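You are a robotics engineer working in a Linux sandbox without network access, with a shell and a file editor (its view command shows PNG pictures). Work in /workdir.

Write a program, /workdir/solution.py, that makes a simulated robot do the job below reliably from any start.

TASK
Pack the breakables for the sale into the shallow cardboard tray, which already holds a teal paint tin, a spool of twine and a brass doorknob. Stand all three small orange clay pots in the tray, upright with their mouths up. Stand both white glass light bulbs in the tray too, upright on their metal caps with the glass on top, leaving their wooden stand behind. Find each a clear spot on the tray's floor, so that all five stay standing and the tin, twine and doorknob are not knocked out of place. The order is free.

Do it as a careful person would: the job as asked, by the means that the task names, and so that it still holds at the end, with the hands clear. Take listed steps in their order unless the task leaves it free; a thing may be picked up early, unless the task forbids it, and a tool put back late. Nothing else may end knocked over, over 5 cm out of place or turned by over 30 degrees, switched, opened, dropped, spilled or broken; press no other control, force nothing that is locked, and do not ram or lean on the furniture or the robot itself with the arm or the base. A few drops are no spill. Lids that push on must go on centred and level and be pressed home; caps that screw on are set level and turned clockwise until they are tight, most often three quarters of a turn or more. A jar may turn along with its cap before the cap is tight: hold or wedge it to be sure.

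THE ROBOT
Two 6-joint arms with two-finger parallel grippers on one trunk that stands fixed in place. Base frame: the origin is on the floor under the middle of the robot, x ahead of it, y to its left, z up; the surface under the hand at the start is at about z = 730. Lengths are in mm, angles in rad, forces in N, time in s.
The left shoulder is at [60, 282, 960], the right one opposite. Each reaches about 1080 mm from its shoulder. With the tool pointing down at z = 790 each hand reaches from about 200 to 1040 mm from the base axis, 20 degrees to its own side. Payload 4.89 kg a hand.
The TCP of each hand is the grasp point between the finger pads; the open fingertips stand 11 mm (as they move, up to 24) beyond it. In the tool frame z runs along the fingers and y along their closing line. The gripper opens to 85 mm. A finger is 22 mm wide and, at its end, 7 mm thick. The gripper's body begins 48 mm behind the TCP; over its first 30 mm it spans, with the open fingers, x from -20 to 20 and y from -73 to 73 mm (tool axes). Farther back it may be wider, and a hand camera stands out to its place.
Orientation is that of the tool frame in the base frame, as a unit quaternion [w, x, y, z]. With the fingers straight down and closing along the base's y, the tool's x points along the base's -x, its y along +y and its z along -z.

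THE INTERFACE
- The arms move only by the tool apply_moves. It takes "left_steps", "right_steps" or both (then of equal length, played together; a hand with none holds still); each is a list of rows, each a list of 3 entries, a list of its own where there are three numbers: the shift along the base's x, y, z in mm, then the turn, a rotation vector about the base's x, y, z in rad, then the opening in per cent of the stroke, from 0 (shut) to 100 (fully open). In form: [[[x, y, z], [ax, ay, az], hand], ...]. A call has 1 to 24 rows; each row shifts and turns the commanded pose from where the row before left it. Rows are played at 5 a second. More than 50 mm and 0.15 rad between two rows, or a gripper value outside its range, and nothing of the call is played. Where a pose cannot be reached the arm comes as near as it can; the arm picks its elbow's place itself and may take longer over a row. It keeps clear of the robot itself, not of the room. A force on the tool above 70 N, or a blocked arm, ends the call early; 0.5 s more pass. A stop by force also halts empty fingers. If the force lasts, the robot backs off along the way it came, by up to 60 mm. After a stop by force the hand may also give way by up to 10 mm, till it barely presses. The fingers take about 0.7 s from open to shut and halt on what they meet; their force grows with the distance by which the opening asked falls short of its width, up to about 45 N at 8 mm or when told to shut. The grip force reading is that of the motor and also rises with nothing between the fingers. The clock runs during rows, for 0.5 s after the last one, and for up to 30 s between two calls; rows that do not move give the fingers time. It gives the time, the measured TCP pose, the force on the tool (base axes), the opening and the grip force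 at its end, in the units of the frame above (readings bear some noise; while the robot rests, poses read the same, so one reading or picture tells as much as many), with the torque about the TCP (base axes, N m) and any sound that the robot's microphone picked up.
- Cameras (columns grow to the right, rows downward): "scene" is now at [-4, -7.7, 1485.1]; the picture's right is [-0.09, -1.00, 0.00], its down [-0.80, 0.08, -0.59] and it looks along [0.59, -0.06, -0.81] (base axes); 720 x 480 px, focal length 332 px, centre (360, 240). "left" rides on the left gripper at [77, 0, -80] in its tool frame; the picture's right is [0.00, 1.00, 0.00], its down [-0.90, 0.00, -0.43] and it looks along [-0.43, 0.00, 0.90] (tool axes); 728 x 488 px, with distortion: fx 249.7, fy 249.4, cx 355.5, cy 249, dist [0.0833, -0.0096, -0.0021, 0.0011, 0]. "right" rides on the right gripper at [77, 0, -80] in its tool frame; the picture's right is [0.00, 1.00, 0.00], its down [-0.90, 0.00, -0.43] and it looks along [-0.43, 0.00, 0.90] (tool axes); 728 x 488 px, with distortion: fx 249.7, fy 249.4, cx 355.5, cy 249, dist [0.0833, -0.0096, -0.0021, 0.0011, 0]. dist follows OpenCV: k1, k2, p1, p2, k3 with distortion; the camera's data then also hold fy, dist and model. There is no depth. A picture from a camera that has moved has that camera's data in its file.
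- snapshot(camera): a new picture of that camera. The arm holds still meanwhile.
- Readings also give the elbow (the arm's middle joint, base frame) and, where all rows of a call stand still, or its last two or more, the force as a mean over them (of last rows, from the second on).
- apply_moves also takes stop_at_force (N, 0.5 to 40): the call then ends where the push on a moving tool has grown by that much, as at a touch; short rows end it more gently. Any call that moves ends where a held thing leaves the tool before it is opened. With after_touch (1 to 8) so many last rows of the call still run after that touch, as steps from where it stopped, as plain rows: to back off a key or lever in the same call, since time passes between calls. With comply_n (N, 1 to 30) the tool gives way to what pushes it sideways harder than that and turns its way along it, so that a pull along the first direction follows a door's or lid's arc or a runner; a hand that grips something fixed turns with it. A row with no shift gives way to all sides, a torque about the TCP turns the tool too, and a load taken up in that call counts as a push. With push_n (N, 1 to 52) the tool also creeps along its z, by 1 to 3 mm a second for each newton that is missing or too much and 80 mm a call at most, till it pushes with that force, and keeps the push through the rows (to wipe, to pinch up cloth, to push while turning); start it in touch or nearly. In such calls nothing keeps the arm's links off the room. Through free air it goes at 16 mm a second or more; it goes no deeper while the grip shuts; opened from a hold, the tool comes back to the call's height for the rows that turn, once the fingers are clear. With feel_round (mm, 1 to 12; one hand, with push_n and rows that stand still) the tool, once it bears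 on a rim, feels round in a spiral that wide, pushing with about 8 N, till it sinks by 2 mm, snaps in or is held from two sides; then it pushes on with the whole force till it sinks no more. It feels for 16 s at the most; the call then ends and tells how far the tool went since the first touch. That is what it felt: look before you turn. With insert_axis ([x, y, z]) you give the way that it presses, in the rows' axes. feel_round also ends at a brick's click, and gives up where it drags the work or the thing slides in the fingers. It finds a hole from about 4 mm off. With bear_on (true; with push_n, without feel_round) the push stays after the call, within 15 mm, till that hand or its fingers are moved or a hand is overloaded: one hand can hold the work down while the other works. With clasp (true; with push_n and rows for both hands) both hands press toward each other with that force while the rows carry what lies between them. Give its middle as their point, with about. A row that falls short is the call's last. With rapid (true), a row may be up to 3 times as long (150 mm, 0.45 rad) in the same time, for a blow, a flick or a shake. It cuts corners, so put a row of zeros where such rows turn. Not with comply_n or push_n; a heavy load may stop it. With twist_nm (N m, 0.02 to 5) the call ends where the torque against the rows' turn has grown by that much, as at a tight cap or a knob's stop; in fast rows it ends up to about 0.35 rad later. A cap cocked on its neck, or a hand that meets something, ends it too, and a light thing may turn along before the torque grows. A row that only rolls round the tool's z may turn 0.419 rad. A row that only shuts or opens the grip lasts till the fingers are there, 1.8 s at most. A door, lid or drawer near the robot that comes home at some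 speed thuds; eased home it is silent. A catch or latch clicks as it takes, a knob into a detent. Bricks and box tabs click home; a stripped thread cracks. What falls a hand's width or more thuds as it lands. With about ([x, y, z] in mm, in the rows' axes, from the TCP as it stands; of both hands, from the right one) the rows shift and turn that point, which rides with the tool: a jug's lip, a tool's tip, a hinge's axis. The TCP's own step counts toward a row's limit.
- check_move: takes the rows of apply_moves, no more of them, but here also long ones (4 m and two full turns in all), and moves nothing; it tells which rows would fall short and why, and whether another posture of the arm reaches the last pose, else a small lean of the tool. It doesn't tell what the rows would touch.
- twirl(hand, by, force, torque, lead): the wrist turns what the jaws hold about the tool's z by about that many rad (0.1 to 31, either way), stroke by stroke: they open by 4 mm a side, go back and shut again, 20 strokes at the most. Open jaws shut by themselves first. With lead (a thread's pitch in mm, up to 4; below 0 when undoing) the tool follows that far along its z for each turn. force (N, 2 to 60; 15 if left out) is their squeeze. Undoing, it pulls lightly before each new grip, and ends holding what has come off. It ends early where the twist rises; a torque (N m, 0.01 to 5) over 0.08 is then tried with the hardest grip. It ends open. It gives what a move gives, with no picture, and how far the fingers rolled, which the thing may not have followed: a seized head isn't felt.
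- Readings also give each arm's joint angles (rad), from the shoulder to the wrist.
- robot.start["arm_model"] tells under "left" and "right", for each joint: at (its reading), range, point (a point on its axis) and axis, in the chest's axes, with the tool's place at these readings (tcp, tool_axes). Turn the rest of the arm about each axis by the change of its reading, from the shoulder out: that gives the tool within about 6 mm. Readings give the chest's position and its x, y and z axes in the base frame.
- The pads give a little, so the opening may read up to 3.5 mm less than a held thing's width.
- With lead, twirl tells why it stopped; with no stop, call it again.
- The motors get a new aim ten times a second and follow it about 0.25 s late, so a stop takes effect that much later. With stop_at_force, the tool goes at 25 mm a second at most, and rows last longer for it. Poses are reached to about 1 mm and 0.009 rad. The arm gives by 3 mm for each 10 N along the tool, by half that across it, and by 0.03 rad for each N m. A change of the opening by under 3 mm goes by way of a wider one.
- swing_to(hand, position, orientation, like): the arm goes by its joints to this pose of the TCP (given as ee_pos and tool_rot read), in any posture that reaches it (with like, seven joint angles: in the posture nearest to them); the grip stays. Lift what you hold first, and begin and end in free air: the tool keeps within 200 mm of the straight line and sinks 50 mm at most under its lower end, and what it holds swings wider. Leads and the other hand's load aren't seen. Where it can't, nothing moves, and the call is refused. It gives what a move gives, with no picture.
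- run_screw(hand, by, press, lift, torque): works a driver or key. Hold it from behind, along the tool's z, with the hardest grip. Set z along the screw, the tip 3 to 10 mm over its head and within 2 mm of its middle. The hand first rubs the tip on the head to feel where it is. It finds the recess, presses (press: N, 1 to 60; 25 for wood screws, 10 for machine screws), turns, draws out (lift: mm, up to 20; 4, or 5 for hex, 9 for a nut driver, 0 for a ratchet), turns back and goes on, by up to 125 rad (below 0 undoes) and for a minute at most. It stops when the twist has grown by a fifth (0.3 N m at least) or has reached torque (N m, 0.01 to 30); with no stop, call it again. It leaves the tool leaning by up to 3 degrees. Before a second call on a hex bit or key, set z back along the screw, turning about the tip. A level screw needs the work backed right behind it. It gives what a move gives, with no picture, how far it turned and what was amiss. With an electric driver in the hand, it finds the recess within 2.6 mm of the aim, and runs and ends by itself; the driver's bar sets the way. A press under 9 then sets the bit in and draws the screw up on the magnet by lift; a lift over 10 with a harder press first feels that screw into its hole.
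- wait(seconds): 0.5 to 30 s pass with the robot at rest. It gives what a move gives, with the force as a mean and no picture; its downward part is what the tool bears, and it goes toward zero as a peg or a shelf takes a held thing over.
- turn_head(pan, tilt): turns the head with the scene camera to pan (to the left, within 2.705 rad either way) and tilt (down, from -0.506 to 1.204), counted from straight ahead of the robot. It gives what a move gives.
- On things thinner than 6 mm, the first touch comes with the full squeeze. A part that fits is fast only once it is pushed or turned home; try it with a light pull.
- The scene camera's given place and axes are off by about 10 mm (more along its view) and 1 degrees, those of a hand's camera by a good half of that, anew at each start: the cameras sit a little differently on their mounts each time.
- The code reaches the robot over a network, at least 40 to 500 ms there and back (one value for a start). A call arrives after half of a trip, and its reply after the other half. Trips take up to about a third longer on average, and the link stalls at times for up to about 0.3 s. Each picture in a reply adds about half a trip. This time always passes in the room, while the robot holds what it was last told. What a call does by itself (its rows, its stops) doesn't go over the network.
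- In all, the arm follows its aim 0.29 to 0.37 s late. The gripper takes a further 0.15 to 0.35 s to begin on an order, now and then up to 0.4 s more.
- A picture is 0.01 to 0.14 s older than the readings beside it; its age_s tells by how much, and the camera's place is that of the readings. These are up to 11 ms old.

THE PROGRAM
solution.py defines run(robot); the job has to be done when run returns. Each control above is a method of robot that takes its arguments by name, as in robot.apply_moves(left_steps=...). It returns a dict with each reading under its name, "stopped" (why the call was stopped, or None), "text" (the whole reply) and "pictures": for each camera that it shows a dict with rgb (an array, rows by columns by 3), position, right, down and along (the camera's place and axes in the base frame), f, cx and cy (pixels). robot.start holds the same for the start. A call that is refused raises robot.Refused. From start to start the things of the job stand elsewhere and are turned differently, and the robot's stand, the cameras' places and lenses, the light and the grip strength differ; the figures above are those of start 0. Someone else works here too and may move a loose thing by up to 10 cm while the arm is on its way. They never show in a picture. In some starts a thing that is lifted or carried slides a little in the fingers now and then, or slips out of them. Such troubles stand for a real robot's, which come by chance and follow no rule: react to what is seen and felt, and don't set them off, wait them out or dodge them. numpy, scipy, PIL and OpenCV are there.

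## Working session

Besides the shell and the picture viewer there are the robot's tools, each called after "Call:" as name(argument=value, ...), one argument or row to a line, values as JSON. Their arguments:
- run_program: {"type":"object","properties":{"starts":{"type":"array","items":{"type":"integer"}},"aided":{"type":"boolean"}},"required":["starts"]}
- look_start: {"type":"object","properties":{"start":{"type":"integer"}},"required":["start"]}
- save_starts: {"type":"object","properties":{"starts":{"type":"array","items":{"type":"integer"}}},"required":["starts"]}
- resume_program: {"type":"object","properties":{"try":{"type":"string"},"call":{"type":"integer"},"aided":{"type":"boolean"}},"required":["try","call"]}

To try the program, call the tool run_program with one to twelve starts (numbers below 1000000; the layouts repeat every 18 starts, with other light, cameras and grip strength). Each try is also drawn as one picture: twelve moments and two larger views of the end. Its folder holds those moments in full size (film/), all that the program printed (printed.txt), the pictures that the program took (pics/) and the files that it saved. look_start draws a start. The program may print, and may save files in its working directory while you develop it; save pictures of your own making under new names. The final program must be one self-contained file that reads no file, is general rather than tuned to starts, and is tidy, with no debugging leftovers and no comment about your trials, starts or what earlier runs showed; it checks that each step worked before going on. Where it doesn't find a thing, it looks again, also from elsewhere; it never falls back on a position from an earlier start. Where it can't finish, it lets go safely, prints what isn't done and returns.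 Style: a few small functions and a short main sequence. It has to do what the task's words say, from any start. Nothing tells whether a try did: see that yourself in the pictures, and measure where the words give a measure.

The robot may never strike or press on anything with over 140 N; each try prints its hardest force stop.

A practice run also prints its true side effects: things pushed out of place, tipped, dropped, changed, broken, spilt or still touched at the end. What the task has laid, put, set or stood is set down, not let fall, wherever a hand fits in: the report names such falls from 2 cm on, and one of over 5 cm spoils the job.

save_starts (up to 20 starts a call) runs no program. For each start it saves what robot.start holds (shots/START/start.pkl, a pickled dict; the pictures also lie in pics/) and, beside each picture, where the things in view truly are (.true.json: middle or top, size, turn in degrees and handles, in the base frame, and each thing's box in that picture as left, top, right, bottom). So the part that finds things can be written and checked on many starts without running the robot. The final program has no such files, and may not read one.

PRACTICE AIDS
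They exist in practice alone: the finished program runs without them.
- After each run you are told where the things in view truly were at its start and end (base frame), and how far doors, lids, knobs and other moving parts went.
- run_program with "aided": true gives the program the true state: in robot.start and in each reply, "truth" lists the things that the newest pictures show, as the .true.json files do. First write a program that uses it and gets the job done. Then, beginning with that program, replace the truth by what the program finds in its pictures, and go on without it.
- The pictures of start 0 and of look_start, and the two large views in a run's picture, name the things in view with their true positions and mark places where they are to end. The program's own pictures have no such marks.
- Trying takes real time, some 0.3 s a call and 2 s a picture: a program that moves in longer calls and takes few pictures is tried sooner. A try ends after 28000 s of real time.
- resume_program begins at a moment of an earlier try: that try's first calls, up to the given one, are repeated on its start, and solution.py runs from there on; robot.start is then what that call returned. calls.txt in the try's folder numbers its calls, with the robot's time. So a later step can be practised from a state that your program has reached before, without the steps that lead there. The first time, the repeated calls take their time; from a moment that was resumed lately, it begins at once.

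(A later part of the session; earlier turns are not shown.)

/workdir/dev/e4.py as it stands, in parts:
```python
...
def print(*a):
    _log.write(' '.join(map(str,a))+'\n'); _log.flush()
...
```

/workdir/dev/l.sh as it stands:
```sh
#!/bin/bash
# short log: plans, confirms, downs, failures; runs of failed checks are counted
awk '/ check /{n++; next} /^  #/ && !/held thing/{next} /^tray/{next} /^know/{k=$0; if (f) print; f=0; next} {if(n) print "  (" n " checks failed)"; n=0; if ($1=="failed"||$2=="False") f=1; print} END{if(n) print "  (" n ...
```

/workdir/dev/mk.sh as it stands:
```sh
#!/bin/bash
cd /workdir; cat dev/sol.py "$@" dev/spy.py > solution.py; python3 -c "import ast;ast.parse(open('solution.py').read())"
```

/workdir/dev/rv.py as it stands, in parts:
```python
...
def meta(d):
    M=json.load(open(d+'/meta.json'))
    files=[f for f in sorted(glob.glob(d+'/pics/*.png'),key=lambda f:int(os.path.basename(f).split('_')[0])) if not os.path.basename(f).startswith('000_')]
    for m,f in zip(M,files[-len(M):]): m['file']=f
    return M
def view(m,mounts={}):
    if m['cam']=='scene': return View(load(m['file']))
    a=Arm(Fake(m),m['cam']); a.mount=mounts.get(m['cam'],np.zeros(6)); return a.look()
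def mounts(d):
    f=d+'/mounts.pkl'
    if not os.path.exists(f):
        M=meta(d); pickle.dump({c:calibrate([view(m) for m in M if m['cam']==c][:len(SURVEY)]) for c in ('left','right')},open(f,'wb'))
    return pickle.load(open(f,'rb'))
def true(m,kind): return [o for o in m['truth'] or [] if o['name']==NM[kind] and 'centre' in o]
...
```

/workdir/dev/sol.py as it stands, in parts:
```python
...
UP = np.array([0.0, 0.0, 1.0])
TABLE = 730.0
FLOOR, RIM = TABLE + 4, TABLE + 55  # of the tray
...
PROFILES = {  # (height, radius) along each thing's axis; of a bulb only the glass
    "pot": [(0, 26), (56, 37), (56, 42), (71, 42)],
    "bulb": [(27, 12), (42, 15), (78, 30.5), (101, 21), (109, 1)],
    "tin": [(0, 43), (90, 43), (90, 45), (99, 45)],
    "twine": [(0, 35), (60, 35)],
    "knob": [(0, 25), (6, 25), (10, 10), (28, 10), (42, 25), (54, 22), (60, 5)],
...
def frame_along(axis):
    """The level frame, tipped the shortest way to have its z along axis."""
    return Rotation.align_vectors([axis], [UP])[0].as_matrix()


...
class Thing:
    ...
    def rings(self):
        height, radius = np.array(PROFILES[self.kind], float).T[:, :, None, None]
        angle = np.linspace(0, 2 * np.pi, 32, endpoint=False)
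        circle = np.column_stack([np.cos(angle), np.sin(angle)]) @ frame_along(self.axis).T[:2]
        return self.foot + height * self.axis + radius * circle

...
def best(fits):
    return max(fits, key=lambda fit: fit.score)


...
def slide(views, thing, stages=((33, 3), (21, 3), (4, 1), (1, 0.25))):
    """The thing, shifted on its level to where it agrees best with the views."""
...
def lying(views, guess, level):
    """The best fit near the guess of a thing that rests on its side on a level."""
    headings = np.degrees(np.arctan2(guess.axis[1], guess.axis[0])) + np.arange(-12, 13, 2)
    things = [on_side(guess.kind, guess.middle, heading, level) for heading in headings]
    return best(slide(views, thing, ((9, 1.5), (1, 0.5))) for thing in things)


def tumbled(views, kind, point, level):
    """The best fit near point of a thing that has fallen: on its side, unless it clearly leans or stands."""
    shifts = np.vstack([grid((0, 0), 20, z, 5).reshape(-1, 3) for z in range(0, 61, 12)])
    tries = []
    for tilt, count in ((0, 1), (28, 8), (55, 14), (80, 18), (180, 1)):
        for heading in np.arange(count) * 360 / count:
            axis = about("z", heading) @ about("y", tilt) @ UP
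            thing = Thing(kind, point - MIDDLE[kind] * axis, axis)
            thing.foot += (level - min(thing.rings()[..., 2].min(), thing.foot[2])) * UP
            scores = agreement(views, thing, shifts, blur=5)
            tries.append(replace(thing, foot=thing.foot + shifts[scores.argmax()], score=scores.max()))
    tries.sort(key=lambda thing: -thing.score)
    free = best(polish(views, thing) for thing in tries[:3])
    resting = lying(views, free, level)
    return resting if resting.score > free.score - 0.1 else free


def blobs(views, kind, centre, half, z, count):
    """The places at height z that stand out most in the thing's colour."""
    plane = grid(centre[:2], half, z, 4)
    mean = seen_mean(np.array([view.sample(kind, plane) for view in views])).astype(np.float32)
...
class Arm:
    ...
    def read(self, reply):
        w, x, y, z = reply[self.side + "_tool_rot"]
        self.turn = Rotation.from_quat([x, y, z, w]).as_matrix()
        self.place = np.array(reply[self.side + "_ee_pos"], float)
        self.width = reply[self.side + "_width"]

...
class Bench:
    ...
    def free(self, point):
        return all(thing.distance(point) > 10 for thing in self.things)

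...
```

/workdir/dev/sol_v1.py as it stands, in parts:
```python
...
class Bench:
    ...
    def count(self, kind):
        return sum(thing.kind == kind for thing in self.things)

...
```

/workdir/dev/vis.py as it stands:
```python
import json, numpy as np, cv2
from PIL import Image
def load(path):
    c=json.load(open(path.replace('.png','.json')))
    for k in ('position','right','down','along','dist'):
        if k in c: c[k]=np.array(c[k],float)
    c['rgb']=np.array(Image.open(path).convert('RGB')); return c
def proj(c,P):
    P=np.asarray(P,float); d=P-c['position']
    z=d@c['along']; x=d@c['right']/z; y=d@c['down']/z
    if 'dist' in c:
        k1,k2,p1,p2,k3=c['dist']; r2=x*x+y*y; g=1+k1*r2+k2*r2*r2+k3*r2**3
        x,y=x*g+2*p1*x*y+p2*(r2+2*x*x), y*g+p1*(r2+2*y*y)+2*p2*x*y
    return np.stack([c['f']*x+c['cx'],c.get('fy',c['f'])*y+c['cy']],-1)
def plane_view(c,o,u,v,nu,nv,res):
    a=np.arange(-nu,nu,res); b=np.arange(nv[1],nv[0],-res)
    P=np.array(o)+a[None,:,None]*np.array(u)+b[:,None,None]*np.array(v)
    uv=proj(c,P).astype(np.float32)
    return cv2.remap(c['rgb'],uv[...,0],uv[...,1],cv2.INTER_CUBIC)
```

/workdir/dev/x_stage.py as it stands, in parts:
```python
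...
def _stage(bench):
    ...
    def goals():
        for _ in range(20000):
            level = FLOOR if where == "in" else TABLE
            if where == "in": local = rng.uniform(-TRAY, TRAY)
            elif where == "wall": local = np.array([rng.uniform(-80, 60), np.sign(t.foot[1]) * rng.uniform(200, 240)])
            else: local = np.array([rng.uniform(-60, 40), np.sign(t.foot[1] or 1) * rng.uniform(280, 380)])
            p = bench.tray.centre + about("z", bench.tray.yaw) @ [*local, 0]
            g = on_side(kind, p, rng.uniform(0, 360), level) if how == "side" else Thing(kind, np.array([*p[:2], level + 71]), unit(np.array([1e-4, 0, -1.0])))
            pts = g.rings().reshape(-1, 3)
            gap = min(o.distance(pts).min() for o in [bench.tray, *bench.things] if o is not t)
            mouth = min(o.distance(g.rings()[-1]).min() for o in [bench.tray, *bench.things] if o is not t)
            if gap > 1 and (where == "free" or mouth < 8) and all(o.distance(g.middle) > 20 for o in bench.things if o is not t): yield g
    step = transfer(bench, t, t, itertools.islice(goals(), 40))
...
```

Call:
run_program(
  starts=[7000,7001,7002,7003,7005,7008,7009,7010],
  aided=true,
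)

```text
start 7000: the program ran to its end; ended at 496 s after 283 calls; force stops 0; side effects: none; picture: runs/046_start7000/film.png
truly, at the start (base frame, mm): clay pot middle [456.0, -432.0, 765.0], turned -106.0 degrees; cob tray top [575.0, -50.0, 734.0], turned -90.0 degrees; clay pot middle [461.0, 240.0, 765.0], turned 144.0 degrees; clay pot middle [597.0, 496.0, 765.0], turned -81.0 degrees; light bulb middle [1000.0, 70.0, 788.0], turned -90.0 degrees; light bulb middle [1000.0, -10.0, 788.0], turned -90.0 degrees; enamel tin middle [643.0, -175.0, 783.0], turned 180.0 degrees; twine spool middle [500.0, -185.0, 764.0], turned 180.0 degrees; brass doorknob middle [567.0, -190.0, 764.0], turned 180.0 degrees; cob tray middle [575.0, -50.0, 757.0], turned -90.0 degrees; right screw middle [820.0, 275.0, 806.0], slid to 0.0 (shut 0.0, open 24.0); sale ticket middle [750.0, 120.0, 731.0], turned -92.0 degrees; chair leg middle [725.0, -390.0, 750.0], turned -90.0 degrees; left screw middle [820.0, 385.0, 806.0], slid to 0.0 (shut 0.0, open 24.0); screw block middle [820.0, 330.0, 760.0], turned -90.0 degrees; long screwdriver middle [759.0, -61.0, 742.0], turned -85.0 degrees
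truly, at the end (base frame, mm): clay pot middle [568.0, -109.0, 769.0], turned -21.0 degrees; cob tray top [575.0, -50.0, 734.0], turned -90.0 degrees; clay pot middle [537.0, 71.0, 769.0], turned 146.0 degrees; clay pot middle [515.0, -26.0, 769.0], turned -146.0 degrees; light bulb middle [638.0, 63.0, 784.0], turned -80.0 degrees; light bulb middle [633.0, -31.0, 784.0], turned -89.0 degrees; enamel tin middle [643.0, -175.0, 783.0], turned 180.0 degrees; twine spool middle [500.0, -185.0, 764.0], turned 180.0 degrees; brass doorknob middle [567.0, -190.0, 764.0], turned 180.0 degrees; chair leg middle [725.0, -390.0, 750.0], turned -90.0 degrees; sold stamp middle [740.0, 620.0, 769.0], turned -100.0 degrees; earth strap middle [770.0, -600.0, 737.0], turned -95.0 degrees; chair rail middle [810.0, -391.0, 742.0], turned 176.0 degrees
truly, parts that move: right screw slides from 0 (shut) to 24 (open) mm: 0 at the start, 0 to 0 on the way, 0 at the end; left screw slides from 0 (shut) to 24 (open) mm: 0 at the start, 0 to 0 on the way, 0 at the end; cash box handle turns from 0 (shut) to 90 (open) degrees: -0 at the start, -0 to -0 on the way, -0 at the end; cell tester probe slides from 0 (shut) to 22 (open) mm: -0 at the start, -0 to -0 on the way, -0 at the end; bulb tester test key slides from 0 (shut) to 4 (open) mm: -0 at the start, -0 to -0 on the way, -0 at the end; spring scale pan slides from 0 (shut) to 24 (open) mm: 0.1 at the start, 0.1 to 0.1 on the way, 0.1 at the end
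STAGE (0, 'pot', 'free', 'down')
Done: 3 of 3 pots seen standing in the tray.
Done: 2 of 2 bulbs seen standing in the tray.
cpu 42

start 7001: the program ran to its end; ended at 390 s after 224 calls; force stops 0; side effects: none; picture: runs/046_start7001/film.png
truly, at the start (base frame, mm): clay pot middle [535.0, -263.0, 765.0], turned -85.0 degrees; cob tray top [525.0, 0.0, 734.0], turned -90.0 degrees; clay pot middle [399.0, 355.0, 765.0], turned 180.0 degrees; clay pot middle [688.0, 553.0, 765.0], turned 16.0 degrees; light bulb middle [950.0, 120.0, 788.0], turned -90.0 degrees; light bulb middle [950.0, 40.0, 788.0], turned -90.0 degrees; enamel tin middle [593.0, -125.0, 783.0], turned 180.0 degrees; twine spool middle [450.0, -135.0, 764.0], turned 180.0 degrees; brass doorknob middle [517.0, -140.0, 764.0], turned 180.0 degrees; left screw middle [770.0, 435.0, 806.0], slid to 0.0 (shut 0.0, open 24.0); right screw middle [770.0, 325.0, 806.0], slid to 0.0 (shut 0.0, open 24.0); cob tray middle [525.0, 0.0, 757.0], turned -90.0 degrees; screw block middle [770.0, 380.0, 760.0], turned -90.0 degrees; chair leg middle [675.0, -340.0, 750.0], turned -90.0 degrees; long screwdriver middle [709.0, -11.0, 742.0], turned -85.0 degrees; chair rail middle [760.0, -341.0, 742.0], turned 176.0 degrees
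truly, at the end (base frame, mm): clay pot middle [519.0, -60.0, 769.0], turned -75.0 degrees; cob tray top [525.0, 0.0, 734.0], turned -90.0 degrees; clay pot middle [490.0, 120.0, 769.0], turned 120.0 degrees; clay pot middle [466.0, 25.0, 769.0], turned -60.0 degrees; light bulb middle [589.0, 106.0, 784.0], turned -80.0 degrees; light bulb middle [588.0, 15.0, 784.0], turned -130.0 degrees; enamel tin middle [593.0, -125.0, 783.0], turned 180.0 degrees; twine spool middle [450.0, -135.0, 764.0], turned 180.0 degrees; brass doorknob middle [517.0, -140.0, 764.0], turned 180.0 degrees; chair leg middle [675.0, -340.0, 750.0], turned -90.0 degrees; left screw middle [770.0, 435.0, 806.0], slid to 0.0 (shut 0.0, open 24.0); earth strap middle [720.0, -550.0, 737.0], turned -95.0 degrees; sold stamp middle [690.0, 670.0, 769.0], turned -100.0 degrees; right screw middle [770.0, 325.0, 806.0], slid to 0.0 (shut 0.0, open 24.0); screw block middle [770.0, 380.0, 760.0], turned -90.0 degrees; chair rail middle [760.0, -341.0, 742.0], turned 176.0 degrees
truly, parts that move: left screw slides from 0 (shut) to 24 (open) mm: 0 at the start, 0 to 0 on the way, 0 at the end; right screw slides from 0 (shut) to 24 (open) mm: 0 at the start, 0 to 0 on the way, 0 at the end; spring scale pan slides from 0 (shut) to 24 (open) mm: 0.1 at the start, 0.1 to 0.1 on the way, 0.1 at the end; cash box lock turns from 0 (shut) to 90 (open) degrees: 0 at the start, 0 to 0 on the way, 0 at the end; driver trigger slides from 0 (shut) to 4 (open) mm: -0 at the start, -0 to -0 on the way, -0 at the end; cell tester probe slides from 0 (shut) to 22 (open) mm: -0 at the start, -0 to -0 on the way, -0 at the end; bulb tester test key slides from 0 (shut) to 4 (open) mm: -0 at the start, -0 to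 -0 on the way, -0 at the end
STAGE (2, 'pot', 'in', 'side')
Done: 3 of 3 pots seen standing in the tray.
Done: 2 of 2 bulbs seen standing in the tray.
cpu 25

start 7002: the program ran to its end; ended at 488 s after 303 calls; force stops 0; side effects: none; picture: runs/046_start7002/film.png
truly, at the start (base frame, mm): clay pot middle [402.0, -361.0, 765.0], turned -80.0 degrees; cob tray top [475.0, -50.0, 734.0], turned -90.0 degrees; clay pot middle [359.0, 392.0, 765.0], turned -117.0 degrees; clay pot middle [538.0, 389.0, 765.0], turned 6.0 degrees; light bulb middle [900.0, 70.0, 788.0], turned -90.0 degrees; light bulb middle [900.0, -10.0, 788.0], turned -90.0 degrees; enamel tin middle [543.0, -175.0, 783.0], turned 180.0 degrees; twine spool middle [400.0, -185.0, 764.0], turned 180.0 degrees; brass doorknob middle [467.0, -190.0, 764.0], turned 180.0 degrees; right screw middle [720.0, 275.0, 806.0], slid to 0.0 (shut 0.0, open 24.0); left screw middle [720.0, 385.0, 806.0], slid to 0.0 (shut 0.0, open 24.0); screw block middle [720.0, 330.0, 760.0], turned -90.0 degrees; torch battery middle [894.0, 300.0, 760.0], turned -84.0 degrees; torch battery middle [896.0, 235.0, 760.0], turned -115.0 degrees; sale ticket middle [650.0, 120.0, 731.0], turned -92.0 degrees; torch battery middle [897.0, 170.0, 760.0], turned -61.0 degrees
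truly, at the end (base frame, mm): clay pot middle [466.0, -112.0, 769.0], turned 68.0 degrees; cob tray top [475.0, -50.0, 734.0], turned -90.0 degrees; clay pot middle [413.0, -26.0, 769.0], turned -87.0 degrees; clay pot middle [441.0, 70.0, 769.0], turned -54.0 degrees; light bulb middle [538.0, 53.0, 784.0], turned -79.0 degrees; light bulb middle [537.0, -34.0, 784.0], turned -70.0 degrees; enamel tin middle [543.0, -175.0, 783.0], turned 180.0 degrees; twine spool middle [400.0, -185.0, 764.0], turned 180.0 degrees; brass doorknob middle [467.0, -190.0, 764.0], turned 180.0 degrees; chair leg middle [625.0, -390.0, 750.0], turned -90.0 degrees; left screw middle [720.0, 385.0, 806.0], slid to 0.0 (shut 0.0, open 24.0); sold stamp middle [640.0, 620.0, 769.0], turned -100.0 degrees; cash box key middle [674.0, 710.0, 838.0], turned 180.0 degrees; cash box lock middle [674.0, 710.0, 820.0], turned to 0.0 degrees (shut 0.0, open 90.0); earth strap middle [670.0, -600.0, 737.0], turned -95.0 degrees; chair rail middle [710.0, -391.0, 742.0], turned 176.0 degrees
truly, parts that move: right screw slides from 0 (shut) to 24 (open) mm: 0 at the start, 0 to 0 on the way, 0 at the end; left screw slides from 0 (shut) to 24 (open) mm: 0 at the start, 0 to 0 on the way, 0 at the end; spring scale pan slides from 0 (shut) to 24 (open) mm: 0.1 at the start, 0.1 to 0.1 on the way, 0.1 at the end; cash box lock turns from 0 (shut) to 90 (open) degrees: 0 at the start, 0 to 0 on the way, 0 at the end; cell tester probe slides from 0 (shut) to 22 (open) mm: -0 at the start, -0 to -0 on the way, -0 at the end; bulb tester test key slides from 0 (shut) to 4 (open) mm: -0 at the start, -0 to -0 on the way, -0 at the end
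STAGE (0, 'pot', 'free', 'down')
Done: 3 of 3 pots seen standing in the tray.
Done: 2 of 2 bulbs seen standing in the tray.
cpu 40

start 7003: the program ran to its end; ended at 385 s after 243 calls; force stops 0; side effects: none; picture: runs/046_start7003/film.png
truly, at the start (base frame, mm): clay pot middle [477.0, -471.0, 765.0], turned 106.0 degrees; cob tray top [475.0, -100.0, 734.0], turned -90.0 degrees; clay pot middle [353.0, 204.0, 765.0], turned -102.0 degrees; clay pot middle [563.0, 187.0, 765.0], turned 176.0 degrees; light bulb middle [900.0, 20.0, 788.0], turned -90.0 degrees; light bulb middle [900.0, -60.0, 788.0], turned -90.0 degrees; enamel tin middle [543.0, -225.0, 783.0], turned 180.0 degrees; twine spool middle [400.0, -235.0, 764.0], turned -180.0 degrees; brass doorknob middle [467.0, -240.0, 764.0], turned -180.0 degrees; right screw middle [720.0, 225.0, 806.0], slid to 0.0 (shut 0.0, open 24.0); left screw middle [720.0, 335.0, 806.0], slid to 0.0 (shut 0.0, open 24.0); screw block middle [720.0, 280.0, 760.0], turned -90.0 degrees; chair leg middle [625.0, -440.0, 750.0], turned -90.0 degrees; sale ticket middle [650.0, 70.0, 731.0], turned -92.0 degrees; chair rail middle [710.0, -441.0, 742.0], turned 176.0 degrees; torch battery middle [894.0, 250.0, 760.0], turned -84.0 degrees
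truly, at the end (base frame, mm): clay pot middle [467.0, -162.0, 769.0], turned -155.0 degrees; cob tray top [475.0, -100.0, 734.0], turned -90.0 degrees; clay pot middle [413.0, -82.0, 769.0], turned 152.0 degrees; clay pot middle [440.0, 18.0, 769.0], turned 146.0 degrees; light bulb middle [539.0, 1.0, 784.0], turned -90.0 degrees; light bulb middle [536.0, -88.0, 784.0], turned -91.0 degrees; enamel tin middle [543.0, -225.0, 783.0], turned -180.0 degrees; twine spool middle [400.0, -235.0, 764.0], turned -180.0 degrees; brass doorknob middle [467.0, -240.0, 764.0], turned -180.0 degrees; chair leg middle [625.0, -440.0, 750.0], turned -90.0 degrees; cash box key middle [674.0, 660.0, 838.0], turned 180.0 degrees; sold stamp middle [640.0, 570.0, 769.0], turned -100.0 degrees; cash box lock middle [674.0, 660.0, 820.0], turned to 0.0 degrees (shut 0.0, open 90.0); left screw middle [720.0, 335.0, 806.0], slid to 0.0 (shut 0.0, open 24.0); chair rail middle [710.0, -441.0, 742.0], turned 176.0 degrees; dead battery box middle [760.0, 490.0, 767.0], turned -90.0 degrees
truly, parts that move: right screw slides from 0 (shut) to 24 (open) mm: 0 at the start, 0 to 0 on the way, 0 at the end; left screw slides from 0 (shut) to 24 (open) mm: 0 at the start, 0 to 0 on the way, 0 at the end; cash box lock turns from 0 (shut) to 90 (open) degrees: 0 at the start, 0 to 0 on the way, 0 at the end; spring scale pan slides from 0 (shut) to 24 (open) mm: 0.1 at the start, 0.1 to 0.1 on the way, 0.1 at the end; cell tester probe slides from 0 (shut) to 22 (open) mm: -0 at the start, -0 to -0 on the way, -0 at the end; bulb tester test key slides from 0 (shut) to 4 (open) mm: -0 at the start, -0 to -0 on the way, -0 at the end
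STAGE (2, 'pot', 'wall', 'side')
Done: 3 of 3 pots seen standing in the tray.
Done: 2 of 2 bulbs seen standing in the tray.
cpu 29

start 7005: the program ran to its end; ended at 556 s after 412 calls; force stops 0; side effects: none; picture: runs/046_start7005/film.png
truly, at the start (base frame, mm): clay pot middle [387.0, -499.0, 765.0], turned 53.0 degrees; cob tray top [475.0, -50.0, 734.0], turned -90.0 degrees; clay pot middle [364.0, 257.0, 765.0], turned -9.0 degrees; clay pot middle [394.0, 494.0, 765.0], turned -122.0 degrees; light bulb middle [900.0, 70.0, 788.0], turned -90.0 degrees; light bulb middle [900.0, -10.0, 788.0], turned -90.0 degrees; enamel tin middle [543.0, -175.0, 783.0], turned 180.0 degrees; twine spool middle [400.0, -185.0, 764.0], turned 180.0 degrees; brass doorknob middle [467.0, -190.0, 764.0], turned 180.0 degrees; right screw middle [720.0, 275.0, 806.0], slid to 0.0 (shut 0.0, open 24.0); left screw middle [720.0, 385.0, 806.0], slid to 0.0 (shut 0.0, open 24.0); screw block middle [720.0, 330.0, 760.0], turned -90.0 degrees; torch battery middle [894.0, 300.0, 760.0], turned -84.0 degrees; torch battery middle [896.0, 235.0, 760.0], turned -115.0 degrees; dead battery box middle [760.0, 540.0, 767.0], turned -90.0 degrees; sale ticket middle [650.0, 120.0, 731.0], turned -92.0 degrees
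truly, at the end (base frame, mm): clay pot middle [460.0, -110.0, 769.0], turned -161.0 degrees; cob tray top [475.0, -50.0, 734.0], turned -90.0 degrees; clay pot middle [441.0, 69.0, 769.0], turned -49.0 degrees; clay pot middle [413.0, -24.0, 769.0], turned 174.0 degrees; light bulb middle [541.0, 42.0, 784.0], turned -90.0 degrees; light bulb middle [539.0, -50.0, 784.0], turned -100.0 degrees; enamel tin middle [543.0, -175.0, 783.0], turned 180.0 degrees; twine spool middle [400.0, -185.0, 764.0], turned 180.0 degrees; brass doorknob middle [467.0, -190.0, 764.0], turned 180.0 degrees; chair leg middle [625.0, -390.0, 750.0], turned -90.0 degrees; left screw middle [720.0, 385.0, 806.0], slid to 0.0 (shut 0.0, open 24.0); sold stamp middle [640.0, 620.0, 769.0], turned -100.0 degrees; cash box key middle [674.0, 710.0, 838.0], turned 180.0 degrees; earth strap middle [670.0, -600.0, 737.0], turned -95.0 degrees; cash box lock middle [674.0, 710.0, 820.0], turned to 0.0 degrees (shut 0.0, open 90.0); chair rail middle [710.0, -391.0, 742.0], turned 176.0 degrees
truly, parts that move: right screw slides from 0 (shut) to 24 (open) mm: 0 at the start, 0 to 0 on the way, 0 at the end; left screw slides from 0 (shut) to 24 (open) mm: 0 at the start, 0 to 0 on the way, 0 at the end; spring scale pan slides from 0 (shut) to 24 (open) mm: 0.1 at the start, 0.1 to 0.1 on the way, 0.1 at the end; cash box lock turns from 0 (shut) to 90 (open) degrees: 0 at the start, 0 to 0 on the way, 0 at the end; cell tester probe slides from 0 (shut) to 22 (open) mm: -0 at the start, -0 to -0 on the way, -0 at the end; bulb tester test key slides from 0 (shut) to 4 (open) mm: -0 at the start, -0 to -0 on the way, -0 at the end
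STAGE (0, 'pot', 'wall', 'down')
Done: 3 of 3 pots seen standing in the tray.
Done: 2 of 2 bulbs seen standing in the tray.
cpu 44

start 7008: the program ran to its end; ended at 387 s after 225 calls; force stops 0; side effects: none; picture: runs/046_start7008/film.png
truly, at the start (base frame, mm): clay pot middle [580.0, -553.0, 765.0], turned -42.0 degrees; cob tray top [525.0, -100.0, 734.0], turned -90.0 degrees; clay pot middle [508.0, 155.0, 765.0], turned 36.0 degrees; clay pot middle [658.0, 472.0, 765.0], turned 173.0 degrees; light bulb middle [950.0, 20.0, 788.0], turned -90.0 degrees; light bulb middle [950.0, -60.0, 788.0], turned -90.0 degrees; enamel tin middle [593.0, -225.0, 783.0], turned 180.0 degrees; twine spool middle [450.0, -235.0, 764.0], turned 180.0 degrees; brass doorknob middle [517.0, -240.0, 764.0], turned 180.0 degrees; cob tray middle [525.0, -100.0, 757.0], turned -90.0 degrees; right screw middle [770.0, 225.0, 806.0], slid to 0.0 (shut 0.0, open 24.0); left screw middle [770.0, 335.0, 806.0], slid to 0.0 (shut 0.0, open 24.0); long screwdriver middle [709.0, -111.0, 742.0], turned -85.0 degrees; screw block middle [770.0, 280.0, 760.0], turned -90.0 degrees; chair leg middle [675.0, -440.0, 750.0], turned -90.0 degrees; sale ticket middle [700.0, 70.0, 731.0], turned -92.0 degrees
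truly, at the end (base frame, mm): clay pot middle [514.0, -160.0, 769.0], turned -2.0 degrees; cob tray top [525.0, -100.0, 734.0], turned -90.0 degrees; clay pot middle [492.0, 22.0, 769.0], turned 16.0 degrees; clay pot middle [467.0, -76.0, 769.0], turned 149.0 degrees; light bulb middle [589.0, 2.0, 784.0], turned -90.0 degrees; light bulb middle [586.0, -87.0, 784.0], turned -91.0 degrees; enamel tin middle [593.0, -225.0, 783.0], turned 180.0 degrees; twine spool middle [450.0, -235.0, 764.0], turned 180.0 degrees; brass doorknob middle [517.0, -240.0, 764.0], turned 180.0 degrees; chair leg middle [675.0, -440.0, 750.0], turned -90.0 degrees; sold stamp middle [690.0, 570.0, 769.0], turned -100.0 degrees; chair rail middle [760.0, -441.0, 742.0], turned 176.0 degrees; earth strap middle [720.0, -650.0, 737.0], turned -95.0 degrees; dead battery box middle [810.0, 490.0, 767.0], turned -90.0 degrees; cash box handle middle [746.0, 750.0, 822.0], turned to -0.0 degrees (shut 0.0, open 90.0); screw block middle [770.0, 280.0, 760.0], turned -90.0 degrees
truly, parts that move: right screw slides from 0 (shut) to 24 (open) mm: 0 at the start, 0 to 0 on the way, 0 at the end; left screw slides from 0 (shut) to 24 (open) mm: 0 at the start, 0 to 0 on the way, 0 at the end; cash box lock turns from 0 (shut) to 90 (open) degrees: 0 at the start, 0 to 0 on the way, 0 at the end; driver trigger slides from 0 (shut) to 4 (open) mm: -0 at the start, -0 to -0 on the way, -0 at the end; cell tester probe slides from 0 (shut) to 22 (open) mm: -0 at the start, -0 to -0 on the way, -0 at the end; bulb tester test key slides from 0 (shut) to 4 (open) mm: -0 at the start, -0 to -0 on the way, -0 at the end; spring scale pan slides from 0 (shut) to 24 (open) mm: 0.1 at the start,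 0.1 to 0.1 on the way, 0.1 at the end; cash box handle turns from 0 (shut) to 90 (open) degrees: -0 at the start, -0 to -0 on the way, -0 at the end
STAGE (2, 'pot', 'in', 'side')
Done: 3 of 3 pots seen standing in the tray.
Done: 2 of 2 bulbs seen standing in the tray.
cpu 26

start 7009: the program ran to its end; ended at 642 s after 312 calls; force stops 0; side effects: none; picture: runs/046_start7009/film.png
truly, at the start (base frame, mm): clay pot middle [363.0, -564.0, 765.0], turned 91.0 degrees; cob tray top [475.0, -50.0, 734.0], turned -90.0 degrees; clay pot middle [376.0, 358.0, 765.0], turned 146.0 degrees; clay pot middle [543.0, 231.0, 765.0], turned 118.0 degrees; light bulb middle [900.0, 70.0, 788.0], turned -90.0 degrees; light bulb middle [900.0, -10.0, 788.0], turned -90.0 degrees; enamel tin middle [543.0, -175.0, 783.0], turned 180.0 degrees; twine spool middle [400.0, -185.0, 764.0], turned 180.0 degrees; brass doorknob middle [467.0, -190.0, 764.0], turned 180.0 degrees; right screw middle [720.0, 275.0, 806.0], slid to 0.0 (shut 0.0, open 24.0); sale ticket middle [650.0, 120.0, 731.0], turned -92.0 degrees; screw block middle [720.0, 330.0, 760.0], turned -90.0 degrees; left screw middle [720.0, 385.0, 806.0], slid to 0.0 (shut 0.0, open 24.0); cob tray middle [475.0, -50.0, 757.0], turned -90.0 degrees; long screwdriver middle [659.0, -61.0, 742.0], turned -85.0 degrees; chair leg middle [625.0, -390.0, 750.0], turned -90.0 degrees
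truly, at the end (base frame, mm): clay pot middle [465.0, -113.0, 769.0], turned -161.0 degrees; cob tray top [475.0, -50.0, 734.0], turned -90.0 degrees; clay pot middle [415.0, -25.0, 769.0], turned 107.0 degrees; clay pot middle [438.0, 71.0, 769.0], turned 96.0 degrees; light bulb middle [539.0, 56.0, 784.0], turned -80.0 degrees; light bulb middle [534.0, -35.0, 784.0], turned -70.0 degrees; enamel tin middle [543.0, -175.0, 783.0], turned 180.0 degrees; twine spool middle [400.0, -185.0, 764.0], turned 180.0 degrees; brass doorknob middle [467.0, -190.0, 764.0], turned 180.0 degrees; chair leg middle [625.0, -390.0, 750.0], turned -90.0 degrees; left screw middle [720.0, 385.0, 806.0], slid to 0.0 (shut 0.0, open 24.0); sold stamp middle [640.0, 620.0, 769.0], turned -100.0 degrees; earth strap middle [670.0, -600.0, 737.0], turned -95.0 degrees; cash box lock middle [674.0, 710.0, 820.0], turned to 0.0 degrees (shut 0.0, open 90.0); chair rail middle [710.0, -391.0, 742.0], turned 176.0 degrees; right screw middle [720.0, 275.0, 806.0], slid to 0.0 (shut 0.0, open 24.0)
truly, parts that move: right screw slides from 0 (shut) to 24 (open) mm: 0 at the start, 0 to 0 on the way, 0 at the end; left screw slides from 0 (shut) to 24 (open) mm: 0 at the start, 0 to 0 on the way, 0 at the end; cash box lock turns from 0 (shut) to 90 (open) degrees: 0 at the start, 0 to 0 on the way, 0 at the end; spring scale pan slides from 0 (shut) to 24 (open) mm: 0.1 at the start, 0.1 to 0.1 on the way, 0.1 at the end; cell tester probe slides from 0 (shut) to 22 (open) mm: -0 at the start, -0 to -0 on the way, -0 at the end; bulb tester test key slides from 0 (shut) to 4 (open) mm: -0 at the start, -0 to -0 on the way, -0 at the end
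STAGE (1, 'pot', 'in', 'down')
Done: 3 of 3 pots seen standing in the tray.
Done: 2 of 2 bulbs seen standing in the tray.
cpu 50

start 7010: the program ran to its end; ended at 866 s after 844 calls; force stops 0; side effects: claypot tipped; picture: runs/046_start7010/film.png
truly, at the start (base frame, mm): clay pot middle [527.0, -375.0, 765.0], turned 78.0 degrees; cob tray top [475.0, 0.0, 734.0], turned -90.0 degrees; clay pot middle [407.0, 389.0, 765.0], turned 27.0 degrees; clay pot middle [480.0, 522.0, 765.0], turned -24.0 degrees; light bulb middle [900.0, 120.0, 788.0], turned -90.0 degrees; light bulb middle [900.0, 40.0, 788.0], turned -90.0 degrees; enamel tin middle [543.0, -125.0, 783.0], turned 180.0 degrees; twine spool middle [400.0, -135.0, 764.0], turned 180.0 degrees; brass doorknob middle [467.0, -140.0, 764.0], turned 180.0 degrees; right screw middle [720.0, 325.0, 806.0], slid to 0.0 (shut 0.0, open 24.0); left screw middle [720.0, 435.0, 806.0], slid to 0.0 (shut 0.0, open 24.0); chair leg middle [625.0, -340.0, 750.0], turned -90.0 degrees; long screwdriver middle [659.0, -11.0, 742.0], turned -85.0 degrees; screw block middle [720.0, 380.0, 760.0], turned -90.0 degrees; chair rail middle [710.0, -341.0, 742.0], turned 176.0 degrees; cob tray middle [475.0, 0.0, 757.0], turned -90.0 degrees
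truly, at the end (base frame, mm): 
truly, parts that move: right screw slides from 0 (shut) to 24 (open) mm: 0 at the start, 0 to 0 on the way, 0 at the end; left screw slides from 0 (shut) to 24 (open) mm: 0 at the start, 0 to 0 on the way, 0 at the end; cash box lock turns from 0 (shut) to 90 (open) degrees: 0 at the start, 0 to 0 on the way, 0 at the end
STAGE (0, 'pot', 'wall', 'down')
Not done: 2 of 3 pots seen standing in the tray.
Done: 2 of 2 bulbs seen standing in the tray.
cpu 276
```

```bash
cd /workdir && for s in 7000 7001 7002 7003 7005 7008 7009; do echo "== $s"; dev/l.sh runs/046_start$s 200 | awk '/STAGE goal/{on=1} /plan .* bulb/{on=0} on' | grep -v '^know' | head -24; done
```

```text
== 7000
STAGE goal pot 0.00 [ 593 -349 801] tilt 180 [ 0 0 -1]
confirm 0.96 [0.5 0.5 0 ]
down True [0.26 1.27 3.1 ] 67.6
tumbled at [ 593 -348 775] pot 0.96 [ 594 -347 801] tilt 179 [-0.02 -0 -1 ]
STAGE over
bare (array([ 555.01, -520.01, 730 ]), np.float64(130.0))
plan right pot (0, 0, 38) gc 26.0 [ 593 -347 763] zyx [ 8 -49 -0] c-8.7 -> [ 562 -520 761] zyx [-0 48 -0] c-4.7 pot 0.00 [ 600 -520 756] tilt 82 [-0.99 0 0.14]
confirm 0.91 [-1 0 0]
down True [-0.44 0.21 4.41] 69.3
tumbled at [ 562 -520 775] pot 0.96 [ 596 -520 756] tilt 82 [-0.99 -0.01 0.14]
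plan right pot (0, 0, 58) gc 3.5999999999999996 [ 539 -521 764] zyx [ 0 -34 1] c-9.0 -> [ 564 -108 792] zyx [90 48 -0] c-3.6 pot 0.00 [ 564 -108 734]
confirm 0.74 [3.5 0.5 0 ]
down True [0.34 0.18 0.2 ] 73.2
plan left pot (0, 0, 58) gc 0.0 [461 240 788] zyx [-20 30 -0] c-9.9 -> [540 73 792] zyx [-60 30 0] c-5.6 pot 0.00 [540 73 734]
confirm 0.08 [-2 -3 0]
failed pick [490.7 229.9 842.1] 85.3
plan left pot (0, 0, 58) gc 0.0 [503 189 788] zyx [-50 -30 -0] c-8.2 -> [537 71 792] zyx [-50 -30 -0] c-8.9 pot 0.00 [537 71 734]
confirm 0.96 [0.5 1 0 ]
down True [-0.42 0.83 0.3 ] 75.9
plan left pot (0, 0, 58) gc 0.0 [596 496 788] zyx [ 10 -30 0] c-9.9 -> [514 -25 792] zyx [-50 -30 -0] c-4.0 pot 0.00 [514 -25 734]
confirm 0.94 [-0.5 0 0 ]
down True [0.06 1.04 1.8 ] 79.2
== 7001
STAGE goal pot 0.00 [502 4 760] tilt 82 [0.26 0.96 0.14]
confirm 0.95 [1 0.5 0 ]
down False [ 0.68 1.82 67.01] 65.4
tumbled at [544 326 775] pot 0.94 [579 327 756] tilt 82 [-0.99 -0.03 0.14]
STAGE over
 (1 checks failed)
plan left pot (0, 0, 58) gc 3.5999999999999996 [522 326 764] zyx [ 0 -34 2] c-9.4 -> [467 25 792] zyx [-40 48 0] c2.7 pot 0.00 [467 25 734]
confirm 0.69 [1.5 0.5 0 ]
down True [-0.66 0.77 -0.9 ] 73.5
== 7002
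STAGE goal pot 0.00 [ 448 -381 801] tilt 180 [ 0 0 -1]
confirm 0.96 [-0.5 1 0 ]
down True [1.2 0.31 2.4 ] 68.0
tumbled at [ 449 -380 775] pot 0.96 [ 450 -380 799] tilt 179 [-0.01 -0.01 -1 ]
STAGE over
bare (array([ 492., -542., 730]), np.float64(112.0))
 (6 checks failed)
plan right pot (0, 0, 38) gc 26.0 [ 449 -380 761] zyx [ 54 -49 0] c-1.7 -> [ 499 -542 761] zyx [-0 48 -0] c-4.7 pot 0.00 [ 537 -542 756] tilt 82 [-0.99 0 0.14]
confirm 0.95 [1.5 2 0 ]
down True [-0.33 0.3 1.01] 69.8
tumbled at [ 503 -546 775] pot 0.94 [ 538 -545 756] tilt 82 [-0.99 -0.01 0.14]
plan right pot (0, 0, 58) gc 3.5999999999999996 [ 480 -545 764] zyx [ 0 -34 0] c-8.7 -> [ 465 -111 792] zyx [90 48 -0] c-3.8 pot 0.00 [ 465 -111 734]
confirm 0.84 [2.5 1 0 ]
down True [-0.31 -0.68 -2.1 ] 73.1
plan left pot (0, 0, 58) gc 0.0 [538 388 788] zyx [ 0 30 0] c-9.9 -> [442 70 792] zyx [-60 30 0] c-5.8 pot 0.00 [442 70 734]
confirm 0.96 [1 0 0]
down True [-0.17 -0.15 -0.1 ] 78.9
plan left pot (0, 0, 58) gc 0.0 [359 391 788] zyx [ 0 30 0] c-9.9 -> [413 -24 792] zyx [30 30 -0] c-2.2 pot 0.00 [413 -24 734]
confirm 0.96 [0.5 1 0 ]
down True [ 0.07 -1.97 0.5 ] 74.7
== 7003
STAGE goal pot 0.00 [516 162 756] tilt 82 [-0.7 -0.71 0.14]
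confirm 0.03 [12 2 0]
failed pick [501.6 357.1 819.6] 85.3
tumbled at [584 383 775] pot 0.94 [612 416 756] tilt 82 [-0.65 -0.75 0.14]
STAGE over
plan left pot (0, 0, 58) gc 0.0 [575 372 764] zyx [ 50 -52 -1] c-0.9 -> [413 -80 792] zyx [-40 30 -0] c-2.0 pot 0.00 [413 -80 734]
confirm 0.66 [0 1.5 0 ]
down True [ 0.44 -1.81 0.6 ] 78.0
== 7005
STAGE goal pot 0.00 [ 535 -279 801] tilt 180 [ 0 0 -1]
confirm 0.96 [-0.5 0 0 ]
down True [-0.35 0.18 1.6 ] 68.2
tumbled at [ 534 -279 775] pot 0.95 [ 535 -278 804] tilt 179 [-0.02 -0.01 -1 ]
STAGE over
bare (array([ 470., -474., 730]), np.float64(145.60219778561037))
 (114 checks failed)
plan right pot (0, 0, 38) gc 26.0 [ 534 -279 766] zyx [ 68 -49 1] c-6.0 -> [ 475 -479 761] zyx [-40 48 7] c-7.7 pot 0.00 [ 502 -506 756] tilt 82 [-0.7 0.7 0.14]
confirm 0.72 [-3 -4 0]
down True [ 1.2 -1.2 6.61] 68.9
tumbled at [ 472 -476 775] pot 0.93 [ 500 -503 756] tilt 82 [-0.71 0.69 0.14]
plan right pot (0, 0, 58) gc 3.5999999999999996 [ 459 -463 764] zyx [-41 -34 -5] c-5.4 -> [ 464 -110 792] zyx [90 48 -0] c-3.8 pot 0.00 [ 464 -110 734]
confirm 0.83 [ 2.5 -0.5 0 ]
down True [-0.81 -0.01 -2.1 ] 73.3
plan left pot (0, 0, 58) gc 0.0 [364 256 788] zyx [-20 30 -0] c-9.9 -> [441 72 792] zyx [-60 30 0] c-5.8 pot 0.00 [441 72 734]
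confirm 0.96 [0 0.5 0 ]
down True [-0.68 -2.2 1.3 ] 77.6
plan left pot (0, 0, 58) gc 0.0 [394 493 788] zyx [20 30 -0] c-9.9 -> [413 -24 792] zyx [-40 30 -0] c-0.6 pot 0.00 [413 -24 734]
confirm 0.96 [1 1 0]
down True [-0.03 -0.43 2.3 ] 77.7
== 7008
STAGE goal pot 0.00 [ 615 -110 760] tilt 82 [-0.94 -0.32 0.14]
confirm 0.96 [1.5 1 0 ]
down False [ 0.27 0.16 72.71] 66.1
tumbled at [550 306 775] pot 0.95 [587 306 756] tilt 82 [-0.99 -0.02 0.14]
STAGE over
 (2 checks failed)
plan left pot (0, 0, 58) gc 0.0 [529 305 764] zyx [-14 -51 18] c-0.7 -> [464 -77 792] zyx [-20 30 -0] c-3.7 pot 0.00 [464 -77 734]
confirm 0.79 [-0.5 1 0 ]
down True [1.84 1.88 1.9 ] 78.0
== 7009
STAGE goal pot 0.00 [495 78 805] tilt 180 [ 0 0 -1]
confirm 0.96 [1 0.5 0 ]
down True [-1.64 0.14 2.3 ] 69.9
STAGE over
tumbled at [492 74 775] pot 0.87 [493 70 815] tilt 175 [ 0.01 0.09 -1 ]
bare (array([514 , 241.98, 730 ]), np.float64(128.06248474865697))
plan left pot (0, 0, 38) gc 26.0 [493 73 777] zyx [-88 -45 1] c-6.4 -> [521 242 761] zyx [-0 48 -0] c-4.7 pot 0.00 [559 242 756] tilt 82 [-0.99 0 0.14]
confirm 0.26 [ 0 -8 0]
failed pick [491.5 116.1 819.5] 85.0
tumbled at [493 78 775] pot 0.83 [497 78 811] tilt 177 [-0.05 0 -1 ]
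tumbled at [495 78 766] pot 0.82 [495 76 809] tilt 179 [-0.02 0.01 -1 ]
bare (array([510 , 237.98, 730 ]), np.float64(129.07362240210043))
plan left pot (0, 0, 38) gc 26.0 [495 76 771] zyx [ 54 -50 1] c1.0 -> [517 238 761] zyx [-0 48 -0] c-4.7 pot 0.00 [555 238 756] tilt 82 [-0.99 0 0.14]
confirm 0.65 [-4 -4.5 0 ]
down True [-0.53 0.12 7.61] 69.8
tumbled at [512 246 775] pot 0.95 [547 244 756] tilt 82 [-0.99 0.03 0.14]
plan left pot (0, 0, 58) gc 3.5999999999999996 [490 246 764] zyx [ -0 -34 -2] c-9.0 -> [438 71 792] zyx [-60 48 0] c-4.6 pot 0.00 [438 71 734]
confirm 0.85 [2 0 0]
down True [ 0.07 -0.39 -0.5 ] 73.8
plan left pot (0, 0, 58) gc 0.0 [377 358 788] zyx [ 0 30 0] c-9.7 -> [415 -26 792] zyx [-40 30 -0] c-3.9 pot 0.00 [415 -26 734]
confirm 0.96 [-0.5 0.5 0 ]
down True [ 0.08 -0.56 1.2 ] 77.3
```

```bash
cd /workdir && dev/l.sh runs/046_start7010 220 | awk '/STAGE goal/{on=1} on' | head -50; grep ' check ' runs/046_start7010/log.txt | cut -d' ' -f5-40 | sed 's/[0-9][0-9.]*/N/g' | sort | uniq -c | sort -rn | head
```

```text
STAGE goal pot 0.00 [ 495 -229 801] tilt 180 [ 0 0 -1]
confirm 0.96 [0 1 0]
down True [-0.49 0.39 4.4 ] 69.5
tumbled at [ 495 -229 775] pot 0.95 [ 486 -214 683] tilt 16 [ 0.14 -0.23 0.96]
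STAGE over
bare (array([ 472., -420., 730]), np.float64(145.38225476308997))
 (17 checks failed)
bare (array([532., 270., 730]), np.float64(111.73182178770737))
 (4 checks failed)
no plan pot 0.95 [ 486 -214 683] tilt 16 [ 0.14 -0.23 0.96]
plan left pot (0, 0, 58) gc 0.0 [407 389 788] zyx [ 0 30 0] c-9.9 -> [442 122 792] zyx [-60 30 0] c-8.3 pot 0.00 [442 122 734]
confirm 0.96 [1 0 0]
down True [0.17 0.73 1.2 ] 74.9
bare (array([ 472., -416., 730]), np.float64(144.55448799674122))
 (15 checks failed)
bare (array([486., 310., 730]), np.float64(150.11995203836165))
no plan pot 0.95 [ 486 -214 683] tilt 16 [ 0.14 -0.23 0.96]
plan left pot (0, 0, 58) gc 0.0 [480 522 788] zyx [20 30 -0] c-9.9 -> [414 29 792] zyx [30 30 -0] c-3.0 pot 0.00 [414 29 734]
confirm 0.96 [0.5 0.5 0 ]
down True [ 0.27 1.88 -0.6 ] 79.1
bare (array([ 472., -420., 730]), np.float64(144.06942770761603))
 (23 checks failed)
bare (array([492., 396., 730]), np.float64(165.5294535724685))
 (17 checks failed)
no plan pot 0.95 [ 486 -214 683] tilt 16 [ 0.14 -0.23 0.96]
plan left bulb (0, 0, 73) gc 0 [899 120 811] zyx [-40 -32 0] c-8.5 -> [538 93 807] zyx [-30 -32 -0] c-9.9 bulb 0.00 [538 93 734]
confirm 0.69 [1 1 0]
down True [ 1.66 -0.43 -0.4 ] 59.3
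bare (array([ 470., -422., 730]), np.float64(142.772546380598))
 (21 checks failed)
bare (array([492., 394., 730]), np.float64(164.04877323527901))
 (14 checks failed)
no plan pot 0.95 [ 486 -214 683] tilt 16 [ 0.14 -0.23 0.96]
plan left bulb (0, 0, 73) gc 0 [900 40 811] zyx [-20 -32 0] c-9.8 -> [537 4 807] zyx [-60 -32 0] c-8.5 bulb 0.00 [537 4 734]
confirm 0.91 [1.5 0 0 ]
down True [-1.93 1.36 0.3 ] 59.3
bare (array([ 472., -422., 730]), np.float64(144.84474446799925))
 (29 checks failed)
bare (array([492., 396., 730]), np.float64(164.1097193952875))
 (27 checks failed)
no plan pot 0.95 [ 486 -214 683] tilt 16 [ 0.14 -0.23 0.96]
know [476 0] | tin 0.83 [ 544 -125 734]; knob 0.92 [ 467 -141 734]; twine 0.59 [ 400 -136 734]; pot 0.95 [ 486 -214 683] tilt 16 [ 0.14 -0.23 0.96]; pot 0.87 [414 31 734]; pot 0.73 [443 125 734]; bulb 1.00 [534 5 734]; b
     33 right hand would fall short: row N, N, N, N (row N: the arm would meet the robot's body; short by N mm and N rad; no clear posture reaches the last pose from here; it
     31 left hand would fall short: row N, N, N, N (row N: joint N at its end (N is at the shoulder); short by N mm and N rad; no clear posture reaches the last pose
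     29 right hand would fall short: row N, N, N, N (row N: the arm would meet the robot's body; short by N mm and N rad; another posture of the arm reaches the last pose)
     29 left hand would fall short: row N, N, N, N (row N: the arm would meet the other arm; short by N mm and N rad; no clear posture reaches the last pose from here; it
     25 right hand would fall short: row N, N, N (row N: the arm would meet the robot's body; short by N mm and N rad; another posture of the arm reaches the last pose)
     16 left hand would fall short: row N, N, N, N (row N: the arm would meet the other arm; short by N mm and N rad; no clear posture reaches the last pose from here)
     15 left hand would fall short: row N, N, N, N (row N: the arm would meet the robot's body; short by N mm and N rad; no clear posture reaches the last pose from here; it
     15 left hand would fall short: row N, N, N, N (row N: the arm would meet the robot's body; short by N mm and N rad; another posture of the arm reaches the last pose)
     12 right hand would fall short: row N, N, N, N (row N: the arm would meet the other arm; short by N mm and N rad; no clear posture reaches the last pose from here; it
      6 left hand would fall short: row N, N, N (row N: the arm would meet the robot's body; short by N mm and N rad; another posture of the arm reaches the last pose)
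```

```bash
cd /workdir && python - <<'E'
s=open('dev/sol.py').read()
def sub(a,b):
    global s
    assert s.count(a)==1,(s.count(a),a)
    s=s.replace(a,b)
sub('''    """The best fit near point of a thing that has fallen: on its side, unless it clearly leans or stands."""''',
    '''    """The best fit near point of a thing that has fallen: flat on the level, unless it clearly leans or stands."""''')
sub('''    resting = lying(views, free, level)
    return resting if resting.score > free.score - 0.1 else free
''','''    resting = lying(views, free, level)
    if kind == "pot":
        upturned = Thing(kind, np.array([*point[:2], level + PROFILES[kind][-1][0]]), -UP)
        resting = best([resting, slide(views, upturned)])
    sunk = free.rings()[..., 2].min() < level - 20
    return resting if sunk or resting.score > free.score - 0.1 else free
''')
open('dev/sol.py','w').write(s)
t=open('dev/x_stage.py').read()
t=t.replace('gap > 1 and (where == "free" or mouth < 8)','gap > 6 and (where == "free" or mouth < 12)')
open('dev/x_stage.py','w').write(t)
E
cat > dev/t_up.py <<'E'
from rv import *
import scipy; print(scipy.__version__, frame_along(-UP))
import re
# every tumbled() call of the staged runs, again, with the truth beside it
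for d in sorted(glob.glob('/workdir/runs/04[56]_start*')):
    if '045' in d: continue
    M=meta(d); mo=mounts(d); last=None
    for l in open(d+'/log.txt'):
        m=re.match(r'  #(\d+) snap',l)
        if m: last=[i for i,x in enumerate(M) if x['n']==int(m[1])][0]
        m=re.match(r'tumbled at \[(.*?)\] (\w+) ([\d.]+) (.*)',l)
        if m:
            p=np.array(m[1].split(),float); V=[view(x,mo) for x in M[last-1:last+1]]
            tr=min(true(M[last],m[2])+true(M[last-1],m[2]),key=lambda o:np.linalg.norm(np.array(o['centre'])[:2]-p[:2]))
            t=tumbled(V,m[2],p,FLOOR if tr['foot_top_z'][0]>732 else TABLE)
            print(d[-4:],m[3],m[4],'| now %.2f'%t.score,(t.foot+35.5*t.axis).round(),'tilt %.0f'%np.degrees(np.arccos(t.axis[2])),'| true',tr['centre'],tr['tilt'])
E
cd dev && python t_up.py
```

```text
1.16.1 [[-1.  0.  0.]
 [ 0.  1.  0.]
 [-0.  0. -1.]]
7000 0.95 [ 635. -331.  756.] tilt 82 [-0.99  0.01  0.14] | now 0.95 [ 600. -331.  761.] tilt 82 | true [600.0, -333.0, 761.0] 82
7000 0.96 [ 594. -347.  801.] tilt 179 [-0.02 -0.   -1.  ] | now 0.96 [ 593. -347.  766.] tilt 180 | true [594.0, -348.0, 765.0] 180
7000 0.96 [ 596. -520.  756.] tilt 82 [-0.99 -0.01  0.14] | now 0.95 [ 561. -520.  761.] tilt 82 | true [562.0, -522.0, 761.0] 82
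7001 0.93 [583. 327. 756.] tilt 82 [-0.99 -0.02  0.14] | now 0.93 [548. 326. 761.] tilt 82 | true [547.0, 327.0, 761.0] 82
7001 0.94 [579. 327. 756.] tilt 82 [-0.99 -0.03  0.14] | now 0.94 [544. 326. 761.] tilt 82 | true [543.0, 327.0, 761.0] 82
7002 0.94 [ 523. -532.  756.] tilt 82 [-0.99 -0.03  0.14] | now 0.94 [ 488. -533.  761.] tilt 82 | true [486.0, -532.0, 761.0] 82
7002 0.96 [ 450. -380.  799.] tilt 179 [-0.01 -0.01 -1.  ] | now 0.96 [ 449. -380.  766.] tilt 180 | true [448.0, -379.0, 765.0] 180
7002 0.94 [ 538. -545.  756.] tilt 82 [-0.99 -0.01  0.14] | now 0.94 [ 502. -545.  761.] tilt 82 | true [501.0, -544.0, 761.0] 82
7003 0.92 [536. 355. 756.] tilt 82 [-0.99 -0.    0.14] | now 0.92 [501. 355. 761.] tilt 82 | true [500.0, 355.0, 761.0] 82
7003 0.94 [612. 416. 756.] tilt 82 [-0.65 -0.75  0.14] | now 0.94 [589. 389. 761.] tilt 82 | true [589.0, 389.0, 762.0] 79
7005 0.94 [ 519. -326.  756.] tilt 82 [-0.99  0.02  0.14] | now 0.94 [ 484. -325.  761.] tilt 82 | true [485.0, -325.0, 761.0] 82Traceback (most recent call last):
  File "/workdir/dev/t_up.py", line 14, in <module>
    tr=min(true(M[last],m[2])+true(M[last-1],m[2]),key=lambda o:np.linalg.norm(np.array(o['centre'])[:2]-p[:2]))
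ValueError: min() iterable argument is empty
```

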